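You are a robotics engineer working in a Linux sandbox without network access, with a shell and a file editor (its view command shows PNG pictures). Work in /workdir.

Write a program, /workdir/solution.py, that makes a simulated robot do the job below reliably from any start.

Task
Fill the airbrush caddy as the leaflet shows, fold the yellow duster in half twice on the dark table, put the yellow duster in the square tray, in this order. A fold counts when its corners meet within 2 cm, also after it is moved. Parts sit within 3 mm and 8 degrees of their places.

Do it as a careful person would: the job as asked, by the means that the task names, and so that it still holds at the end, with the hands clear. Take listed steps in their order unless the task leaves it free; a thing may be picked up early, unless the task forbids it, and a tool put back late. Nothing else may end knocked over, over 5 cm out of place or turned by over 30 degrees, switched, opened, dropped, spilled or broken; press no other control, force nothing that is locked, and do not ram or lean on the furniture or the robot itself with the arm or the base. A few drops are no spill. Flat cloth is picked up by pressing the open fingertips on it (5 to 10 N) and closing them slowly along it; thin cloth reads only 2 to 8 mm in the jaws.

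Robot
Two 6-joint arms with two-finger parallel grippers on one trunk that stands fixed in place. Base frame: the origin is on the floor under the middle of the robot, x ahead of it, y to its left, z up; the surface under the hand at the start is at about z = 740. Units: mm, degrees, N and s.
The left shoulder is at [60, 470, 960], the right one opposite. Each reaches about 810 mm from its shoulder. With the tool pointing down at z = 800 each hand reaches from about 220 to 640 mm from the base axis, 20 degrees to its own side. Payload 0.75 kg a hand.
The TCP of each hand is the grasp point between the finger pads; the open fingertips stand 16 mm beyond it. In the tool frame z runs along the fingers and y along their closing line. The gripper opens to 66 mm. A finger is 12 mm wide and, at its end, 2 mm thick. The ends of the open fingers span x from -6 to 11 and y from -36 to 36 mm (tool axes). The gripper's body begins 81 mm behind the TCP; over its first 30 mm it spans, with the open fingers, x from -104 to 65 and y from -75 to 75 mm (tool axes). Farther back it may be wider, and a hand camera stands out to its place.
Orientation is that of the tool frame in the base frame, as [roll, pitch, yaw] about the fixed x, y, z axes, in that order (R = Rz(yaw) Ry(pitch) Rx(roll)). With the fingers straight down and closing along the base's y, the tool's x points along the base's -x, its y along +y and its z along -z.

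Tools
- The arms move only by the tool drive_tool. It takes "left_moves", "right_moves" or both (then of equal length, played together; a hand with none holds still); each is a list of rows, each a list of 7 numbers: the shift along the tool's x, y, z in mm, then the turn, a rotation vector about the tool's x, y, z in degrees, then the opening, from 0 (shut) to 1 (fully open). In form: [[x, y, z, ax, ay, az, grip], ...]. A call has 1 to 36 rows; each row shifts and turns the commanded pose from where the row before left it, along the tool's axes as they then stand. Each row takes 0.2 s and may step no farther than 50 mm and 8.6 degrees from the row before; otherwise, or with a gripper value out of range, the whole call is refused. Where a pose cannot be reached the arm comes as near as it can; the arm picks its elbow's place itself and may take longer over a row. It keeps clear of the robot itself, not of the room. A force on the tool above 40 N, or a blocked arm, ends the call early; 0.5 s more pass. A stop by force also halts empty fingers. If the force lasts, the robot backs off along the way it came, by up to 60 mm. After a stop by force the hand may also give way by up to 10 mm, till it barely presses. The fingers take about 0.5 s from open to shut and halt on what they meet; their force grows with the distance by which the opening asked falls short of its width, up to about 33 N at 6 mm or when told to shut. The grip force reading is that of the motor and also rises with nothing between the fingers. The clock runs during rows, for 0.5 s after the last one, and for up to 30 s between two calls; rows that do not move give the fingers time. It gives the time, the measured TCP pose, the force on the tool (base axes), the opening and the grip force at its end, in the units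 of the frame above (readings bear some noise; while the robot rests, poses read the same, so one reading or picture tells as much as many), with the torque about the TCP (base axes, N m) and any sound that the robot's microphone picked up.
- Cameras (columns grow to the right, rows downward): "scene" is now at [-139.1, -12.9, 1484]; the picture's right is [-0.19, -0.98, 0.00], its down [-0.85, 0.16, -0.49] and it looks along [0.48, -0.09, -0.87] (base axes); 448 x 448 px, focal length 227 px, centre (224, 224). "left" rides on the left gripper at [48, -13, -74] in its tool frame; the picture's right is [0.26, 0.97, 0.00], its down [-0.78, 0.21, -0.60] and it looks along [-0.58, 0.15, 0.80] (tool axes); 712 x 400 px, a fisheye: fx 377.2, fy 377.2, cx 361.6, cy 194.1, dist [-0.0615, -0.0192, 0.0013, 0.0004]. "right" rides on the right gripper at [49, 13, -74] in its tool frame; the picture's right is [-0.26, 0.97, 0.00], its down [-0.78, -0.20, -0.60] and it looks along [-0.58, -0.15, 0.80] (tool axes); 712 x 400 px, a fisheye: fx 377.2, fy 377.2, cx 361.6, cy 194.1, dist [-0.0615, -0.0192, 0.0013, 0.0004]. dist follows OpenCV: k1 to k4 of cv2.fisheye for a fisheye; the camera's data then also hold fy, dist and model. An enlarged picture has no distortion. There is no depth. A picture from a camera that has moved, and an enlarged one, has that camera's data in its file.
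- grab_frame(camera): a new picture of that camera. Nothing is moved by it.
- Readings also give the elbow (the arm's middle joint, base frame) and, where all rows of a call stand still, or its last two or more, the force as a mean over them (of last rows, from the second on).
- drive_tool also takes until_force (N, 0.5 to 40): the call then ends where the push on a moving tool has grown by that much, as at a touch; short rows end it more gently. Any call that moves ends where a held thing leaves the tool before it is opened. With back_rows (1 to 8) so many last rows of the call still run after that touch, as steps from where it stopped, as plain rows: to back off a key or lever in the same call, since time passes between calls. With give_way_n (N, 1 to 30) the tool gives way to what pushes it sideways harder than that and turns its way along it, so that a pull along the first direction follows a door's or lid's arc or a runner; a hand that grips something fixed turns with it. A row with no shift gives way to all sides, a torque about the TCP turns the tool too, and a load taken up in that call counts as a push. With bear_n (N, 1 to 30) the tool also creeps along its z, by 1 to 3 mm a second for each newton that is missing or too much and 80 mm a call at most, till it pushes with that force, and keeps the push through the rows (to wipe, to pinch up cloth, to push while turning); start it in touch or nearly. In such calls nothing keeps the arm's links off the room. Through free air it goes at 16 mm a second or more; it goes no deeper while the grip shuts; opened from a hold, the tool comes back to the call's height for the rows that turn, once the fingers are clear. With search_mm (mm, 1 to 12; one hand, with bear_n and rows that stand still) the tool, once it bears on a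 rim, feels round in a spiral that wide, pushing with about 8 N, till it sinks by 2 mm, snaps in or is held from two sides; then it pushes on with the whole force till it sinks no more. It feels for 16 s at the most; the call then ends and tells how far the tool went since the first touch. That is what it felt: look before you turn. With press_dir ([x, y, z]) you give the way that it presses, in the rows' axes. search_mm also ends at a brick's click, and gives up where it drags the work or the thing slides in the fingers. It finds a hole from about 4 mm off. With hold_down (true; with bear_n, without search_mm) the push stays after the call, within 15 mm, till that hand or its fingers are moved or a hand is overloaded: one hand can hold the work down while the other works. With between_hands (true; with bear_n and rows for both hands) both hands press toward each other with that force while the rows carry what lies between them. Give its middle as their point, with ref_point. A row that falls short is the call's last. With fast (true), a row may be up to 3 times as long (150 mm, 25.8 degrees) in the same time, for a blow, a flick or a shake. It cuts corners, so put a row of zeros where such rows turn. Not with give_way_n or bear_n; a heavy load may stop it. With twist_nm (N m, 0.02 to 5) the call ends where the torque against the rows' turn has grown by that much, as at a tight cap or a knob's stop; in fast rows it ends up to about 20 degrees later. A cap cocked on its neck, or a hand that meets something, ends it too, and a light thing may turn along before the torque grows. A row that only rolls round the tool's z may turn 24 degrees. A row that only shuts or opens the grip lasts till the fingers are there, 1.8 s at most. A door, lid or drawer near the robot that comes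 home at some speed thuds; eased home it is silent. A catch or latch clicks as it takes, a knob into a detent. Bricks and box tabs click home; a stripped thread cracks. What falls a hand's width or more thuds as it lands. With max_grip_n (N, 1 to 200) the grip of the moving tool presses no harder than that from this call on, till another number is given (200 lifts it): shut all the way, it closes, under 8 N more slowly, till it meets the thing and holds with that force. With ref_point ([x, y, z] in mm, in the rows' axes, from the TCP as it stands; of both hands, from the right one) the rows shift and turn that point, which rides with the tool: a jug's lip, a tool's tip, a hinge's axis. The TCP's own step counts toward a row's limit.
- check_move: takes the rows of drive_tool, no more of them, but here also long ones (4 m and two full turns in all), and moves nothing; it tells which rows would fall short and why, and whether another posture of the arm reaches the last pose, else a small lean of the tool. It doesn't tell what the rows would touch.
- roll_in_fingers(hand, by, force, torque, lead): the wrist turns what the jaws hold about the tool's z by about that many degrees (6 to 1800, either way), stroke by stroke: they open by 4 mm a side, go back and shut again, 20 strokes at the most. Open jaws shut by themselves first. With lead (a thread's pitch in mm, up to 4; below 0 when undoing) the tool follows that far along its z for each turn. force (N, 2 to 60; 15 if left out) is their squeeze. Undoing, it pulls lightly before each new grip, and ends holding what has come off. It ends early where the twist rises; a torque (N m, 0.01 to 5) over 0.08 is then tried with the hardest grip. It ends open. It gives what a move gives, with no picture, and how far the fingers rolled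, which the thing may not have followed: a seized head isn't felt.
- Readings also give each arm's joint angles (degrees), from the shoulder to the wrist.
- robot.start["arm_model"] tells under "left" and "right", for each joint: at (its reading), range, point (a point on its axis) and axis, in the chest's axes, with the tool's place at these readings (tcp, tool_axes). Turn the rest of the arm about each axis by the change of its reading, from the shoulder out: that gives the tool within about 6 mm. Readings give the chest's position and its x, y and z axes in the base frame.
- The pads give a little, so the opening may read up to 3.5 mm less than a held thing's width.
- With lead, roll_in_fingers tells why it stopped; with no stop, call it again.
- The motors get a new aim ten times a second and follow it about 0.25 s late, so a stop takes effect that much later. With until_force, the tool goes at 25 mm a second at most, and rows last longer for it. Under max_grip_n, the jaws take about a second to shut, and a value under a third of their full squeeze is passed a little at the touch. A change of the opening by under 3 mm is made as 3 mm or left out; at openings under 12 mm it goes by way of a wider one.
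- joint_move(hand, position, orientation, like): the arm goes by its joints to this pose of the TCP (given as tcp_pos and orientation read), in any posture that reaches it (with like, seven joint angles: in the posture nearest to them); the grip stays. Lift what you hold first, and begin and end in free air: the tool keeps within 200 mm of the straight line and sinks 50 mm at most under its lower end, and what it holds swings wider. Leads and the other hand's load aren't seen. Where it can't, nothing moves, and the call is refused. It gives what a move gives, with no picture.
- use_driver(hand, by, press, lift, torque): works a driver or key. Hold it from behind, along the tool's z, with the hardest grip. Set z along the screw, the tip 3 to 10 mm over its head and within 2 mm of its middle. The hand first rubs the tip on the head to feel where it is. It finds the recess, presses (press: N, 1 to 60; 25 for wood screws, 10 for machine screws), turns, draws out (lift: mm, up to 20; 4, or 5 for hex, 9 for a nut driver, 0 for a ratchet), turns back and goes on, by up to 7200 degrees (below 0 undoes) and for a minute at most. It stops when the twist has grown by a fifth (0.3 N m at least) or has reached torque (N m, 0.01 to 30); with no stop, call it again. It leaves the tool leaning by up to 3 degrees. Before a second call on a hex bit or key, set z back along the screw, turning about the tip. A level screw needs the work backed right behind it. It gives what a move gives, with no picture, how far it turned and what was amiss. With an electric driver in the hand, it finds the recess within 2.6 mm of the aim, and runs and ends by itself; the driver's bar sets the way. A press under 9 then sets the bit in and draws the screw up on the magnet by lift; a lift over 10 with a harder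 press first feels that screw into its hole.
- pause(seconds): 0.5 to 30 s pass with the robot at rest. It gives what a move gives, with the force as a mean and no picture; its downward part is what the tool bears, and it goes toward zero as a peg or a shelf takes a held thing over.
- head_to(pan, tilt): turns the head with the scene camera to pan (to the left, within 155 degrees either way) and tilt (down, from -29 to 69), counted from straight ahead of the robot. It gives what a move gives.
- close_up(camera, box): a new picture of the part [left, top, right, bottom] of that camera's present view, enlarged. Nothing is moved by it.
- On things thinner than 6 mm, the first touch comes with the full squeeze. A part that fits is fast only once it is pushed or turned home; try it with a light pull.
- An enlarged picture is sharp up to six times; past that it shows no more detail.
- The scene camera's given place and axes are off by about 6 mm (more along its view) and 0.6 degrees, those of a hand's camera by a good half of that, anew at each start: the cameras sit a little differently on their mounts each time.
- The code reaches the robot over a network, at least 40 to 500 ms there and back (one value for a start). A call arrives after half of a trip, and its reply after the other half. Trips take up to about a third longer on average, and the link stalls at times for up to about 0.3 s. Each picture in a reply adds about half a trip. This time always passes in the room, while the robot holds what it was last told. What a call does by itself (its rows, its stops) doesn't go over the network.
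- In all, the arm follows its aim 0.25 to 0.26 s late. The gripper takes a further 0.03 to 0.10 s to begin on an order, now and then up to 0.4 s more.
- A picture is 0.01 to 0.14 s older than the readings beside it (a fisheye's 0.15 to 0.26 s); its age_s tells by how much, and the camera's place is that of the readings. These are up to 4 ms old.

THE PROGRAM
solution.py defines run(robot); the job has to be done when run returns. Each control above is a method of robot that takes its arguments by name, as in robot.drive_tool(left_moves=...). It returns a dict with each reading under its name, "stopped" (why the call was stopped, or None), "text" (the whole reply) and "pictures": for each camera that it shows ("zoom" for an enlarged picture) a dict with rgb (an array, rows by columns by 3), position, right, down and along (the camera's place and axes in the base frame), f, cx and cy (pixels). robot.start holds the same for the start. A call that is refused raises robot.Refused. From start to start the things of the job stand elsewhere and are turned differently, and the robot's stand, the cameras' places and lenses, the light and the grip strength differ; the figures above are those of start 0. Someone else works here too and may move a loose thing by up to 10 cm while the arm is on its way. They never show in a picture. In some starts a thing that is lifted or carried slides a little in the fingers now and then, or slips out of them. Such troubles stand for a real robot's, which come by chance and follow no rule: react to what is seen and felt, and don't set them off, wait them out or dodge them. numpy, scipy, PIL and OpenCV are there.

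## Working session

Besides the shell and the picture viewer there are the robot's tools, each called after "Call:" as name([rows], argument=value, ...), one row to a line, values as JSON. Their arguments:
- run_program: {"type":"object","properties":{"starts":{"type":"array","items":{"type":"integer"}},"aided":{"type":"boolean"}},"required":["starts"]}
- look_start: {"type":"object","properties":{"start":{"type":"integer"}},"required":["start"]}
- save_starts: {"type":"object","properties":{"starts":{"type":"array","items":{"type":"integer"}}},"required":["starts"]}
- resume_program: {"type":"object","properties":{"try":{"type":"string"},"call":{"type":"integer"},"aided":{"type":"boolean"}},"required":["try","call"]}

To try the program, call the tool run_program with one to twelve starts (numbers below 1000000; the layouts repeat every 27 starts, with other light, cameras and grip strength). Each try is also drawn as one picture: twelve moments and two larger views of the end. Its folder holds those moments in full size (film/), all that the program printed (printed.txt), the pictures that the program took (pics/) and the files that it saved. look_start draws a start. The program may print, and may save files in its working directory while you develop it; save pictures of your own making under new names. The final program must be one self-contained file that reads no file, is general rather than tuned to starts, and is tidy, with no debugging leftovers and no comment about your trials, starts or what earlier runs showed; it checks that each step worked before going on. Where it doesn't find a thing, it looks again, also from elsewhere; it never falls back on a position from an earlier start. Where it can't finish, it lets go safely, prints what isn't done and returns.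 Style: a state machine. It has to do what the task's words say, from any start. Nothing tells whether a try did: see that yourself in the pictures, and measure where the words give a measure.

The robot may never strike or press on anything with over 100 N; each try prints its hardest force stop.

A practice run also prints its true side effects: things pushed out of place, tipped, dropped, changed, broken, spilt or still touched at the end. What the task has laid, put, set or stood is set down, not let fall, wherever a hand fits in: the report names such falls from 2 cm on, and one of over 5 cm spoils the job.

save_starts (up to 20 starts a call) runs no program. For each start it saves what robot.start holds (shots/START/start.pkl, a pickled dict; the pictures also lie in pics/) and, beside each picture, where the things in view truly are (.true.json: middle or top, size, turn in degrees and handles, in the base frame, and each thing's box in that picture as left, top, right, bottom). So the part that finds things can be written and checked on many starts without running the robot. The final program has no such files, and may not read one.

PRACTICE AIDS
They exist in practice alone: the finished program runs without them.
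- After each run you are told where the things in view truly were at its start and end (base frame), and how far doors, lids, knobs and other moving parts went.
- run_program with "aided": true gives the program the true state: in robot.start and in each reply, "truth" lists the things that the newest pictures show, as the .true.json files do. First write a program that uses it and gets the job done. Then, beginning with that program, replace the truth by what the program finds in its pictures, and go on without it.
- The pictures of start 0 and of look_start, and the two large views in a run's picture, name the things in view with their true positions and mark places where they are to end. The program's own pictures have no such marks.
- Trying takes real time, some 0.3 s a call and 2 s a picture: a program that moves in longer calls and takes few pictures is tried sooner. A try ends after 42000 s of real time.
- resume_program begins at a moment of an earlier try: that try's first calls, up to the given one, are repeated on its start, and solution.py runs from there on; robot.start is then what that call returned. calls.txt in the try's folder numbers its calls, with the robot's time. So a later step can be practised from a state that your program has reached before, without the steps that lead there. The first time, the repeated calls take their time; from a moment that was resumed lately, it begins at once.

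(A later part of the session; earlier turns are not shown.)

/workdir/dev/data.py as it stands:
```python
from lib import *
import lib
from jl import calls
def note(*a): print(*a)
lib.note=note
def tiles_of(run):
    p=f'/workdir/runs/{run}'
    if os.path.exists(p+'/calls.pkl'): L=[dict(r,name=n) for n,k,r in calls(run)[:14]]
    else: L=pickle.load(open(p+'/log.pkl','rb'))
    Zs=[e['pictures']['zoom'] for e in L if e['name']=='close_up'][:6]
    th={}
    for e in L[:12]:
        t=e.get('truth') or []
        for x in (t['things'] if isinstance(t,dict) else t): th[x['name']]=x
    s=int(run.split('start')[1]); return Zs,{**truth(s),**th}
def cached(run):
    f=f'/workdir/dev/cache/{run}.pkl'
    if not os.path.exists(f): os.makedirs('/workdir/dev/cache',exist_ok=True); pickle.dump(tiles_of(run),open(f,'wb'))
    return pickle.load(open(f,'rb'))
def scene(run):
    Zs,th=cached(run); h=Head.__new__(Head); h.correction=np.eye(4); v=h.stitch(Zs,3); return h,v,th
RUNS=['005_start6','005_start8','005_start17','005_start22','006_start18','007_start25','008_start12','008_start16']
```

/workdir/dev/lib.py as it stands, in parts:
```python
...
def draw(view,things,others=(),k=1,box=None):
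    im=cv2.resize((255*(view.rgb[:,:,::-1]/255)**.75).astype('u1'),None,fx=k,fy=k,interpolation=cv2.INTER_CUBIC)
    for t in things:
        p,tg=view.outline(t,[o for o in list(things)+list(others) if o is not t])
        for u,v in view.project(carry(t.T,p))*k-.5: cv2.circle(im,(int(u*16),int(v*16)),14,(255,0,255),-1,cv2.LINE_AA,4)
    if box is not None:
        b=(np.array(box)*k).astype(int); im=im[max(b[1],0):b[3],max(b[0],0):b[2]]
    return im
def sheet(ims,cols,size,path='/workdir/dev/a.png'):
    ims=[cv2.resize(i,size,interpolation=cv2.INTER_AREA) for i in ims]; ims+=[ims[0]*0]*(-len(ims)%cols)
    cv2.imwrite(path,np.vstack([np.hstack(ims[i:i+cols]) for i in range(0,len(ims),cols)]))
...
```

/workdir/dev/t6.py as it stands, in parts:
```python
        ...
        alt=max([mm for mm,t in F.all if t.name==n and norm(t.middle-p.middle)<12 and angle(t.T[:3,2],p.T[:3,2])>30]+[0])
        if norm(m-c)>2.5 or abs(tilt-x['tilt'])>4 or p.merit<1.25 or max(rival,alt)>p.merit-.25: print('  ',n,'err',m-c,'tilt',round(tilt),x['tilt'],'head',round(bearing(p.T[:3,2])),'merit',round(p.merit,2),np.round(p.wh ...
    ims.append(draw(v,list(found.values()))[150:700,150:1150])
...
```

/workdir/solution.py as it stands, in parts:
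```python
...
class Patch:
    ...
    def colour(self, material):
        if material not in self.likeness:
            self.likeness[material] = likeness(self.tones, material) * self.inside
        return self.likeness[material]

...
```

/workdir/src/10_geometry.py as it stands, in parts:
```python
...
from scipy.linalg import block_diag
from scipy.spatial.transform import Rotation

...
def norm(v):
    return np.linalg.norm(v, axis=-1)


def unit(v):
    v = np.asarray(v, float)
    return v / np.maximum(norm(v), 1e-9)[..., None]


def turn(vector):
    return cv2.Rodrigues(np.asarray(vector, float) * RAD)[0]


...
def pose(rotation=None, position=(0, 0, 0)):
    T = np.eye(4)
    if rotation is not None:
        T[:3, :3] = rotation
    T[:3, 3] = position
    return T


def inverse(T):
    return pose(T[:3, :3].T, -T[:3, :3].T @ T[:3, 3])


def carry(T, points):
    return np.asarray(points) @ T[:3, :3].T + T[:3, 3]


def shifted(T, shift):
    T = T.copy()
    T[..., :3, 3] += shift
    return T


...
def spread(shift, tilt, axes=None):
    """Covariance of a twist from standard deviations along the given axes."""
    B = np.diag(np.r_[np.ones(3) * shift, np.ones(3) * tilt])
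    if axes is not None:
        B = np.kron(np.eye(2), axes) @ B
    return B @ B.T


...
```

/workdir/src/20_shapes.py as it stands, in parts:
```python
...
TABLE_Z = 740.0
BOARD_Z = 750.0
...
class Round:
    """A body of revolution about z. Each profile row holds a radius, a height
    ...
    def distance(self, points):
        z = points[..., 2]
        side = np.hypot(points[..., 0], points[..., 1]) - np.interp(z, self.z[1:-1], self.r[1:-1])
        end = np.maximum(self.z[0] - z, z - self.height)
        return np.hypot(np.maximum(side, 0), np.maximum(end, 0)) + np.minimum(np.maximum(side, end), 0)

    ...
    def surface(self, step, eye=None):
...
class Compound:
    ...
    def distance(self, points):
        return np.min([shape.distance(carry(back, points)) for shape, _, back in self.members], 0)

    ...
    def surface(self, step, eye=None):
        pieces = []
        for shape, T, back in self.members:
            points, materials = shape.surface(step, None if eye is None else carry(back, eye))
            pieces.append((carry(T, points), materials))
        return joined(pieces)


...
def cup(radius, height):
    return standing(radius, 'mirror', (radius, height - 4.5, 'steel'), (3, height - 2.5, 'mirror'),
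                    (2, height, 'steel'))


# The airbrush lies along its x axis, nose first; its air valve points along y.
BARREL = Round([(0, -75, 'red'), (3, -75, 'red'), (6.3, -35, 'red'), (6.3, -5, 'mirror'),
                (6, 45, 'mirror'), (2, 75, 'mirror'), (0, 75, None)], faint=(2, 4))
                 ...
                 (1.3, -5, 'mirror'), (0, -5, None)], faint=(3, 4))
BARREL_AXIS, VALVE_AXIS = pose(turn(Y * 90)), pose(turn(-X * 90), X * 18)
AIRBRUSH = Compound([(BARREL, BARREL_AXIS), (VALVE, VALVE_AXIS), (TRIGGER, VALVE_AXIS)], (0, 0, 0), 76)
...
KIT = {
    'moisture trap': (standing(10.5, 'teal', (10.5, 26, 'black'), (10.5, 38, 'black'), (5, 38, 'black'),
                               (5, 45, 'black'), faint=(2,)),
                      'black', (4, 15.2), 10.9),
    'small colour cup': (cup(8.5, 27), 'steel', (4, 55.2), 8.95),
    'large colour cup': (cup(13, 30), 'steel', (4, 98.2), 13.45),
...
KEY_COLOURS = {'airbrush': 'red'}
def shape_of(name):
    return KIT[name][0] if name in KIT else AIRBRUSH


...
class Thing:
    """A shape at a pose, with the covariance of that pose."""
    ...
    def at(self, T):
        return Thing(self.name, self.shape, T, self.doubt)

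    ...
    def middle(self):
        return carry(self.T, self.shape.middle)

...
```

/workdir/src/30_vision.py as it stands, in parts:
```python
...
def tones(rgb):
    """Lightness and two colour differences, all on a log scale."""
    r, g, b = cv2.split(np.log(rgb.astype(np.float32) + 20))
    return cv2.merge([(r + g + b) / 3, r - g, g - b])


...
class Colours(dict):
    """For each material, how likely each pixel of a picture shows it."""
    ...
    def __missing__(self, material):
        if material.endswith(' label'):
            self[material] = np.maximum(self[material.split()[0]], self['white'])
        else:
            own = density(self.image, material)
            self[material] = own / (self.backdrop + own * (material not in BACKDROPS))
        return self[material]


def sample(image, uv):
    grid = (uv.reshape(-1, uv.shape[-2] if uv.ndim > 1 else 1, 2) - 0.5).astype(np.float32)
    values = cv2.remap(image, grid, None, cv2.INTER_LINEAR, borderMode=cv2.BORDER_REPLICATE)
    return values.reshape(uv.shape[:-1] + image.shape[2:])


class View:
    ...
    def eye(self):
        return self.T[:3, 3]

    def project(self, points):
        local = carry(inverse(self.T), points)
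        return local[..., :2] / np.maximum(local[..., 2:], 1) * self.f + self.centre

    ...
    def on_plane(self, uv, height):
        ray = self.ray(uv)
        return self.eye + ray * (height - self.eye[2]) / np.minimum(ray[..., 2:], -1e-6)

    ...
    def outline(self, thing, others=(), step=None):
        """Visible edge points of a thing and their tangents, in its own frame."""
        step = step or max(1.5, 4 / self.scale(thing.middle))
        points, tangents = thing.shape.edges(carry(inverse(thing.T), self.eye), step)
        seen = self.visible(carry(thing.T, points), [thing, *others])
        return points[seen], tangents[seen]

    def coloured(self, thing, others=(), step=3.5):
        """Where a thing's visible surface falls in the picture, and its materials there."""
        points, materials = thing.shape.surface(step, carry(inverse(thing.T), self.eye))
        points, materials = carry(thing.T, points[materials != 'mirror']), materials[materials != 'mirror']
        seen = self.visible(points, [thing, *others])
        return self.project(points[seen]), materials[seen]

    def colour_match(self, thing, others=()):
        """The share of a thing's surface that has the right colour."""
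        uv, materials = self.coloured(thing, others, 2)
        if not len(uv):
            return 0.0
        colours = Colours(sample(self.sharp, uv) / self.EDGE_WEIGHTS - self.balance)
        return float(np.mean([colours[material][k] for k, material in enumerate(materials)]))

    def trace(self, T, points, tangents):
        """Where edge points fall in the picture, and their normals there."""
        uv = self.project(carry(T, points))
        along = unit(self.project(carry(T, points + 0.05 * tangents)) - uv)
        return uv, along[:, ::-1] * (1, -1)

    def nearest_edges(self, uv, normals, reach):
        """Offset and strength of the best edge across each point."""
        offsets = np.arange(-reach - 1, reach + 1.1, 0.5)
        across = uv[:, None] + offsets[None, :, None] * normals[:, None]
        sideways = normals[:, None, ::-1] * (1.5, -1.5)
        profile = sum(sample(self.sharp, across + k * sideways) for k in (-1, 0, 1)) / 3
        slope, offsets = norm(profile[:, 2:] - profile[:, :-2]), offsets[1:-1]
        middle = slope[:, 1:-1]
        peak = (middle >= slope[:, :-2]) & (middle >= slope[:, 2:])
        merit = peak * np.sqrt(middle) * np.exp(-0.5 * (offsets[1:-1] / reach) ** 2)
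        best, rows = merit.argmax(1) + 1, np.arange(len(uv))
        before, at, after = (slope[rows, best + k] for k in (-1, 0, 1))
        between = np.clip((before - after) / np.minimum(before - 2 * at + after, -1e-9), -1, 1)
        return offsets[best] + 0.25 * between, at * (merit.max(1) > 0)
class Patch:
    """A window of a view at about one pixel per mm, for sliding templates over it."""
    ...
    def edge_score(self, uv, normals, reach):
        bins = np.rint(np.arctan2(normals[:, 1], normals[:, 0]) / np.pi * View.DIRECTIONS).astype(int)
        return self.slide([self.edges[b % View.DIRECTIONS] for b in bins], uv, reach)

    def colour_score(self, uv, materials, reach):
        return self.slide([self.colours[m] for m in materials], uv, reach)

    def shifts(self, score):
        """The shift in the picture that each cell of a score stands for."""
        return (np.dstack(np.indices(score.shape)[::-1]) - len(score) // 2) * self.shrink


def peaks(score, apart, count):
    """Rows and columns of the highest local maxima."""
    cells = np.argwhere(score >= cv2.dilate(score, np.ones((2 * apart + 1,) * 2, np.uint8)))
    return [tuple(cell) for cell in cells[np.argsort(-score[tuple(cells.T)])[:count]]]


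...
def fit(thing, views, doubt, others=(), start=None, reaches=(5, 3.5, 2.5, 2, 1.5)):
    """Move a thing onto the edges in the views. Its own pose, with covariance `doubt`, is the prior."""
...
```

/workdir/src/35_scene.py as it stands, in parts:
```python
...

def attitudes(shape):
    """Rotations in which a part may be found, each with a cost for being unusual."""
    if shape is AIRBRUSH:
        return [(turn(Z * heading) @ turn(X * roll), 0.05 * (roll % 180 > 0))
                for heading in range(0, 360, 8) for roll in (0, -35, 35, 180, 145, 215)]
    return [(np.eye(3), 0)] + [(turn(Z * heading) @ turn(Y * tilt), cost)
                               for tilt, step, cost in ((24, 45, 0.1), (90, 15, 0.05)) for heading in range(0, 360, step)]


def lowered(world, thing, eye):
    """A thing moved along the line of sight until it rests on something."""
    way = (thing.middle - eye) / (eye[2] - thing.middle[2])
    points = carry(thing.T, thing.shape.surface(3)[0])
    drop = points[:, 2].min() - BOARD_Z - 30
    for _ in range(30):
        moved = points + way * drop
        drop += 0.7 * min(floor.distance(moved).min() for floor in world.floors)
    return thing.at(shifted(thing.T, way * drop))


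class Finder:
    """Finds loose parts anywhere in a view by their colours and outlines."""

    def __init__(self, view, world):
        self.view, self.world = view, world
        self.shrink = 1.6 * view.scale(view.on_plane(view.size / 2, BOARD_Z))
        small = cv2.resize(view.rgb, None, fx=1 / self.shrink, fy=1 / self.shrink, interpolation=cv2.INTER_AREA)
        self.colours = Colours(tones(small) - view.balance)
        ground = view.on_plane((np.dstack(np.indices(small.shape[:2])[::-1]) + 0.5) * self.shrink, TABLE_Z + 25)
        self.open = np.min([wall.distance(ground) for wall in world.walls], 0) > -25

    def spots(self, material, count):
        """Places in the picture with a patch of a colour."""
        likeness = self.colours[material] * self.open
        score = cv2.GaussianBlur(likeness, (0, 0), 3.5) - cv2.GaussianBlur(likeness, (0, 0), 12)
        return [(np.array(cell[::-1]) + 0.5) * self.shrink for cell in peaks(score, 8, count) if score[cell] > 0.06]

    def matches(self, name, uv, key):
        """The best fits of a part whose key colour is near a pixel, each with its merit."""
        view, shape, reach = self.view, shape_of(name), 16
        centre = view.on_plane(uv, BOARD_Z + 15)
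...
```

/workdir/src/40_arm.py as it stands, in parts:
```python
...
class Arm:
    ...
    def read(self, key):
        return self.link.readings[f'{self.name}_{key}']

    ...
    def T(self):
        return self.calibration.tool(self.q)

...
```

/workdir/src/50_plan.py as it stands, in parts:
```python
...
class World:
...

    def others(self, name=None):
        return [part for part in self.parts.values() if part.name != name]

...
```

View /workdir/dev/a.png

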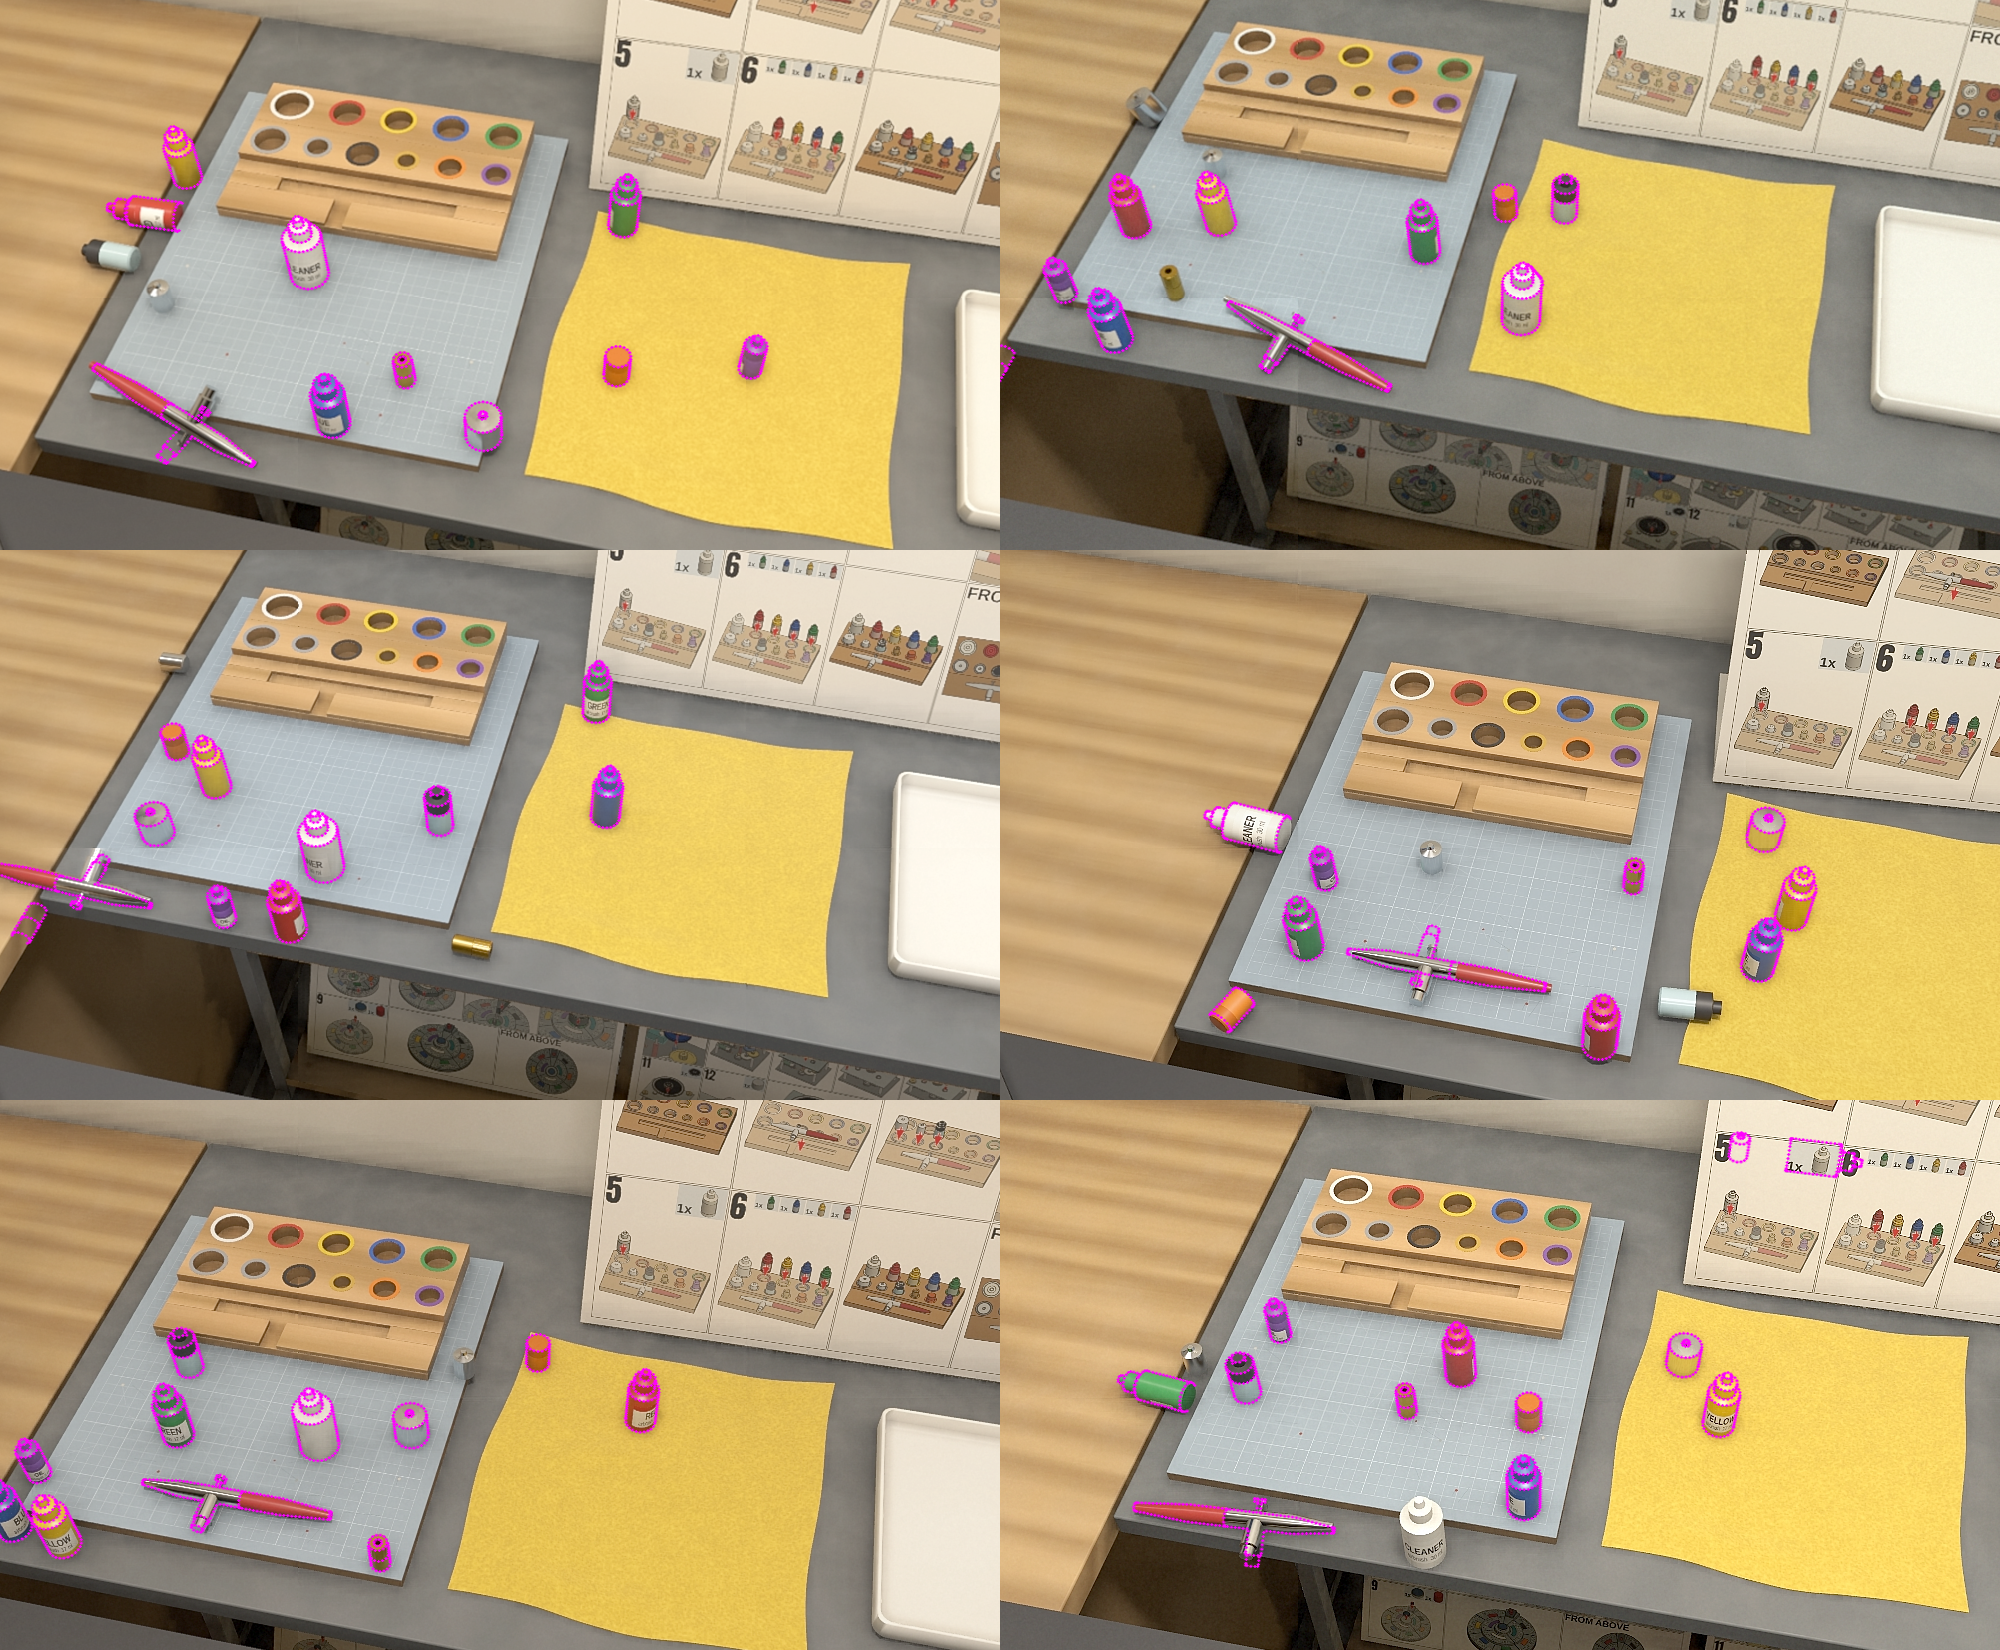

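```bash
cd /workdir; python - <<'E'
p='src/20_shapes.py'; s=open(p).read()
a=s.index("BARREL = Round("); b=s.index("BARREL_AXIS, VALVE_AXIS")
s=s[:a]+s[a:b].replace("'mirror'","'chrome'")+s[b:]
open(p,'w').write(s)
p='src/30_vision.py'; s=open(p).read()
s=s.replace('''        if material.endswith(' label'):''','''        if material == 'chrome':
            self[material] = 30 / (self.backdrop + 22)
        elif material.endswith(' label'):''')
a=s.index("    def colour_match("); b=s.index("    def trace(")
s=s[:a]+'''    def colour_match(self, thing, others=()):
        """The share of a thing's surface that has the right colour, and how far its surroundings have that too."""
        uv, materials = self.coloured(thing, others, 2)
        edge, normals = self.trace(thing.T, *self.outline(thing, others))
        if not len(uv) or not len(edge):
            return 0.0, 1.0
        halo = np.concatenate([edge + normals * side * 3 * self.scale(thing.middle) for side in (1, -1)])
        body = self.project(carry(thing.T, thing.shape.surface(2)[0]))
        halo = halo[cKDTree(body).query(halo)[0] > 2.2 * self.scale(thing.middle)]
        inside, around = (Colours(sample(self.sharp, points) / self.EDGE_WEIGHTS - self.balance)
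                          for points in (uv, np.vstack([halo, uv[:1]])))
        shares = {material: materials == material for material in set(materials)}
        return (sum(inside[material][own].sum() for material, own in shares.items()) / len(uv),
                sum(around[material].mean() * own.mean() for material, own in shares.items()))

    def edge_match(self, thing, others=()):
        """How well the picture's edges lie on a thing's outline and run along it."""
        uv, normals = self.trace(thing.T, *self.outline(thing, others))
        if not len(uv):
            return 0.0
        step = max(1, self.scale(thing.middle) / 3)
        across, along = (norm(sample(self.sharp, uv + way) - sample(self.sharp, uv - way)) / 2
                         for way in (normals * step, normals[:, ::-1] * (step, -step)))
        slope = np.maximum(across - 1.3 * along - 0.003, 0)
        return float(np.mean(slope / (slope + 0.012)))

'''+s[b:]
open(p,'w').write(s)
p='src/10_geometry.py'; s=open(p).read()
s=s.replace("from scipy.spatial.transform","from scipy.spatial import cKDTree\nfrom scipy.spatial.transform")
open(p,'w').write(s)

p='src/35_scene.py'; s=open(p).read()
a=s.index("def attitudes(")
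s=s[:a]+'''def attitudes(shape):
    """Rotations in which a part may be found, each with a cost for being unusual."""
    if shape is AIRBRUSH:
        return [(turn(Z * heading) @ turn(X * roll), 0.02) for heading in range(0, 360, 6) for roll in (0, 180)]
    return [(np.eye(3), 0)] + [(turn(Z * heading) @ turn(Y * tilt), cost)
                               for tilt, step, cost in ((24, 45, 0.08), (90, 15, 0.04)) for heading in range(0, 360, step)]


def lowered(world, thing, eye):
    """A thing moved along the line of sight to where it rests on something."""
    way = (thing.middle - eye) / (eye[2] - thing.middle[2])
    points = carry(thing.T, thing.shape.surface(4)[0])
    drops = points[:, 2].min() - TABLE_Z - np.arange(0, 40, 0.5)
    gaps = np.min([floor.distance(points + drops[:, None, None] * way).min(1) for floor in world.floors], 0)
    first = np.argmax(gaps > -1.5)
    return thing.at(shifted(thing.T, way * drops[first + np.argmax(np.minimum(gaps[first:first + 4], -0.1))]))


def merit_of(view, thing, others=()):
    """How well a thing at a pose explains a view: about 1 where it is right."""
    inside, around = view.colour_match(thing, others)
    thing.why = (view.edge_match(thing, others), inside, around)  # dev
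    return view.edge_match(thing, others) + 0.7 * (min(inside, 0.75) - around)


class Finder:
    """Finds loose parts anywhere in a view by their colours and outlines."""

    def __init__(self, view, world):
        self.view, self.world = view, world
        self.shrink = 1.6 * view.scale(view.on_plane(view.size / 2, BOARD_Z))
        small = cv2.resize(view.rgb, None, fx=1 / self.shrink, fy=1 / self.shrink, interpolation=cv2.INTER_AREA)
        self.colours = Colours(tones(small) - view.balance)
        uv = (np.dstack(np.indices(small.shape[:2])[::-1]) + 0.5) * self.shrink
        self.open = world.reachable(view.on_plane(uv, BOARD_Z + 25)) | world.reachable(view.on_plane(uv, TABLE_Z))

    def spots(self, material, count):
        """Places in the picture with a patch of a colour."""
        likeness = self.colours[material]
        score = (cv2.GaussianBlur(likeness, (0, 0), 3) - cv2.GaussianBlur(likeness, (0, 0), 12)) * self.open
        return [(np.array(cell[::-1]) + 0.5) * self.shrink for cell in peaks(score, 8, count) if score[cell] > 0.06]

    def matches(self, name, uv, key):
        """The best fits of a part whose key colour is near a pixel, each with its merit."""
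        view, shape, reach = self.view, shape_of(name), 17
        centre = view.on_plane(uv, BOARD_Z + 10)
        scale = view.scale(centre)
        patch = Patch(view, uv, (1.6 * shape.reach + reach + 5) * scale, scale)
        points, materials = shape.surface(3)
        anchor, rough = points[materials == key].mean(0), []
        for rotation, cost in attitudes(shape):
            thing = Thing(name, shape, pose(rotation, centre - rotation @ anchor))
            score = (cv2.GaussianBlur(patch.edge_score(*view.trace(thing.T, *view.outline(thing)), reach * scale), (0, 0), 1)
                     + 0.4 * patch.colour_score(*view.coloured(thing), reach * scale))
            cell = peaks(score, 1, 1)[0]
            shift = view.on_plane(uv + patch.shifts(score)[cell], centre[2]) - centre
            rough.append((score[cell] - cost, thing.at(shifted(thing.T, shift)), cost))
        rough.sort(key=lambda match: -match[0])
        fits = [self.refined(thing, cost) for merit, thing, cost in rough[:4] if merit > max(0.3, rough[0][0] - 0.15)]
        if shape is AIRBRUSH and fits:
            best = max(fits, key=lambda match: match[0])[1]
            rolled = [best.at(best.T @ pose(turn(X * roll))) for roll in range(0, 360, 15)]
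            rolled = [thing for thing in rolled if -0.5 < thing.T[2, 1] < 0.75]
            rolled.sort(key=lambda thing: -merit_of(view, thing))
            fits += [self.refined(thing, 0.02 + 0.03 * abs(thing.T[2, 1])) for thing in rolled[:5]]
        return fits

    def refined(self, thing, cost):
        view = self.view
        doubt = spread([4, 4, 1], 7 if cost else 1.5)
        found = fit(lowered(self.world, thing, view.eye), [view], doubt, reaches=(7, 5, 3.5, 2.5, 2, 1.5))
        thing = lowered(self.world, thing.at(found.T), view.eye)
        sight = np.r_[unit(thing.middle - view.eye), 0, 0, 0] * (4 if cost else 1)
        thing.doubt = (np.linalg.inv(np.linalg.inv(doubt) + found.information / 20) + spread([2, 2, 1], 0.7)
                       + np.outer(sight, sight))
        return merit_of(view, thing) - cost - (not self.world.reachable(thing.middle)), thing

    def find(self, names):
        """Give each part the best match that no other part has taken."""
        matches = []
        for name in names:
            key = KEY_COLOURS.get(name) or KIT[name][1]
            for uv in self.spots(key, 14 if key == 'steel' else 6):
                matches += self.matches(name, uv, key)
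        found, taken = {}, [part for part in self.world.parts.values() if part.name not in names]
        self.all = matches  # dev
        for merit, thing in sorted(matches, key=lambda match: -match[0]):
            core = carry(thing.T, thing.shape.surface(5)[0] * 0.7 + thing.shape.middle * 0.3)
            if merit > 0.4 and thing.name not in found and all(other.distance(core).min() > 0 for other in taken):
                found[thing.name] = thing
                thing.merit = merit  # dev
                taken.append(thing)
        return found
'''
open(p,'w').write(s)
p='src/50_plan.py'; s=open(p).read()
s=s.replace('''    def others(self, name=None):''','''    def reachable(self, points):
        """Whether points are over the open table tops."""
        x, y, _ = np.moveaxis(carry(inverse(self.caddy.T), points), -1, 0)
        return (x > -300) & (x < np.where(y > -165, 170, 25))

    def others(self, name=None):''')
open(p,'w').write(s)
E
cd dev; sed -i 's/p.merit<1.25 or max(rival,alt)>p.merit-.25/p.merit<.8 or max(rival,alt)>p.merit-.15/; s/norm(m-c)>2.5/norm(m-c)>3/' t6.py; python t6.py | grep -v 'caddy match'
```

```text
005_start6 time 3.5 24.1
   airbrush err [ 3.58  2.28 -2.1 ] tilt 16 37 head 168 merit 0.98 [0.65 0.64 0.14] rival 0.6 alt 0.95
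   moisture trap err [-0.71 -1.39  1.81] tilt 96 90 head 84 merit 0.99 [0.77 0.45 0.08] rival 0.64 alt 0
   small colour cup err [0.48 0.04 0.55] tilt 1 0 head 100 merit 1.03 [0.59 0.64 0.02] rival 0.92 alt 0
005_start8 time 3.3 23.1
   airbrush err [ 0.09 -0.22  1.21] tilt 23 25 head 178 merit 0.96 [0.72 0.55 0.17] rival 0.52 alt 0.92
   small colour cup err [1.02 0.18 0.53] tilt 0 0 head -38 merit 0.86 [0.43 0.73 0.12] rival 0.88 alt 0
   large colour cup err [ 0.35  0.27 -0.83] tilt 23 25 head 107 merit 0.98 [0.55 0.75 0.02] rival 0.92 alt 0
   needle oil bottle err [0.78 0.61 0.07] tilt 1 0 head -34 merit 1.3 [0.79 0.77 0.01] rival 1.26 alt 0
   nozzle pot err [ 1.16  1.33 -0.86] tilt 1 6 head 93 merit 1.43 [0.91 0.8  0.  ] rival 0.78 alt 1.29
   yellow paint bottle err [1.3  0.15 0.23] tilt 2 0 head -176 merit 1.36 [0.84 0.76 0.01] rival 1.22 alt 0
005_start17 time 3.0 22.6
   airbrush err [-23.52  -1.56  11.48] tilt 130 21 head 178 merit 1.09 [0.69 0.73 0.09] rival 0.52 alt 1.04
   small colour cup err [-10.61  -4.92   5.58] tilt 1 90 head 134 merit 0.74 [0.36 0.68 0.14] rival 0.93 alt 0
   large colour cup err [ 0.68 -0.09  0.11] tilt 1 0 head 77 merit 1.07 [0.56 0.74 0.02] rival 0.95 alt 0
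   brass hose coupler err [318.83 162.26  31.85] tilt 94 90 head 90 merit 0.87 [0.59 0.56 0.11] rival 0.84 alt 0.83
   green paint bottle err [ 2.95 -0.18 -0.9 ] tilt 1 1 head 140 merit 1.24 [0.79 0.82 0.11] rival 0.53 alt 0
   yellow paint bottle err [1.33 0.01 0.25] tilt 2 0 head 169 merit 1.36 [0.85 0.74 0.02] rival 1.23 alt 0
005_start22 time 3.0 23.0
   airbrush err [ 0.25 -0.83  5.64] tilt 16 0 head -11 merit 1.08 [0.77 0.51 0.03] rival 0.96 alt 0.98
   moisture trap err [ 0.58  0.3  -0.22] tilt 91 88 head -85 merit 0.95 [0.77 0.38 0.06] rival 0.84 alt 0
   small colour cup err [0.47 0.14 0.55] tilt 1 0 head -36 merit 1.07 [0.6  0.7  0.02] rival 0.97 alt 0
   nozzle pot err [ 0.07 -0.2   1.74] tilt 83 90 head -27 merit 1.25 [0.78 0.82 0.03] rival 0.86 alt 1.23
006_start18 time 3.0 18.9
   airbrush err [ 0.77 -0.84  4.42] tilt 15 0 head -2 merit 1.1 [0.76 0.54 0.03] rival 0.54 alt 1.02
   small colour cup err [ 0.67 -0.02  0.55] tilt 1 0 head -34 merit 1.07 [0.56 0.86 0.03] rival 0.95 alt 0
   needle oil bottle err [0.91 0.49 0.04] tilt 0 0 head 154 merit 1.27 [0.78 0.71 0.  ] rival 1.26 alt 0
007_start25 time 3.2 23.8
   airbrush err [ 0.27 -0.2   0.47] tilt 179 180 head -149 merit 1.09 [0.76 0.62 0.11] rival 0.53 alt 1.07
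   small colour cup err [0.25 0.05 0.56] tilt 1 0 head -46 merit 1.07 [0.58 0.81 0.04] rival 1.01 alt 0
   needle oil bottle err [0.77 0.41 0.03] tilt 0 0 head -98 merit 1.37 [0.85 0.77 0.  ] rival 1.24 alt 0
008_start12 time 2.8 22.1
   airbrush err [1.02 0.64 0.53] tilt 1 0 head 8 merit 1.08 [0.75 0.52 0.03] rival 1.0 alt 1.02
   needle oil bottle err [0.26 0.51 0.05] tilt 1 0 head -70 merit 1.32 [0.8  0.89 0.01] rival 1.18 alt 0
   blue paint bottle err [1.02 0.31 0.14] tilt 1 0 head -158 merit 1.27 [0.81 0.67 0.02] rival 1.16 alt 0
008_start16 time 2.8 21.0
   airbrush err [1.05 0.46 0.38] tilt 0 0 head -44 merit 1.08 [0.76 0.51 0.03] rival 0.98 alt 1.02
   brass hose coupler err [0.47 0.6  0.03] tilt 1 0 head -148 merit 1.27 [0.81 0.77 0.09] rival 0.8 alt 1.13
```

```bash
cd /workdir; python - <<'E'
p='src/35_scene.py'; s=open(p).read()
s=s.replace('''def merit_of(''','''def wobble(world, thing):
    """How many mm a thing is from standing steadily on what lies under it."""
    points = carry(thing.T, thing.shape.surface(3)[0])
    gaps = np.min([floor.distance(points) for floor in world.floors], 0)
    weight = carry(thing.T, thing.shape.middle + Y * 16 * (thing.shape is AIRBRUSH))
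    for gap in range(1, 12):
        feet = points[gaps < gap, :2].astype(np.float32)
        if len(feet) > 2 and cv2.pointPolygonTest(cv2.convexHull(feet), tuple(weight[:2]), False) >= 0:
            break
    return gap


def merit_of(''')
s=s.replace("return merit_of(view, thing) - cost - (not self.world.reachable(thing.middle)), thing","""cost += 0.025 * max(wobble(self.world, thing) - 2, 0) + 0.15 * (self.world.caddy.distance(thing.middle - 25 * Z) < 0)
        return merit_of(view, thing) - cost - (not self.world.reachable(thing.middle)), thing""")
s=s.replace('''            rolled.sort(key=lambda thing: -merit_of(view, thing))
            fits += [self.refined(thing, 0.02 + 0.03 * abs(thing.T[2, 1])) for thing in rolled[:5]]''','''            rolled.sort(key=lambda thing: 0.02 * wobble(self.world, lowered(self.world, thing, view.eye)) - merit_of(view, thing))
            fits += [self.refined(thing, 0.02) for thing in rolled[:6]]''')
open(p,'w').write(s)
E
cd dev; cat >> t6.py <<'E'
if len(sys.argv)==2:
    ims=[]
    for n in os.environ.get('N','small,brass,needle').split(','):
        for m,t in sorted([x for x in F.all if x[1].name.startswith(n)],key=lambda x:-x[0])[:8]:
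            u=v.project(t.middle); k=t.shape.reach*1.5+12; im=draw(v,[t],k=3,box=np.r_[u-k,u+k]); im=cv2.resize(im,(240,240)); cv2.putText(im,f'{m:.2f} {np.round(t.why,2)}',(2,14),0,.45,(0,0,255),1);cv2.putText(im,f'{t.middle.round()}',(2,230),0,.45,(0,0,255),1); ims.append(im)
        ims+=[ims[0]*0]*(-len(ims)%8)
    sheet(ims,8,(240,240))
E
N=small,brass,yellow,air python t6.py 005_start17 | grep -v 'caddy match'
```

```text
005_start17 time 2.8 22.4
   airbrush err [ 0.2  -0.83  0.07] tilt 16 21 head 167 merit 1.04 [0.69 0.64 0.11] rival 0.43 alt 0.91
   small colour cup err [-10.61  -4.92   5.58] tilt 1 90 head 134 merit 0.74 [0.36 0.68 0.14] rival 0.93 alt 0
   large colour cup err [ 0.68 -0.09  0.11] tilt 1 0 head 77 merit 1.07 [0.56 0.74 0.02] rival 0.95 alt 0
   brass hose coupler err [318.83 162.26  31.85] tilt 94 90 head 90 merit 0.72 [0.59 0.56 0.11] rival 0.69 alt 0.68
   green paint bottle err [ 2.95 -0.18 -0.9 ] tilt 1 1 head 140 merit 1.24 [0.79 0.82 0.11] rival 0.38 alt 0
   yellow paint bottle err [1.33 0.01 0.25] tilt 2 0 head 169 merit 1.36 [0.85 0.74 0.02] rival 1.23 alt 0
```

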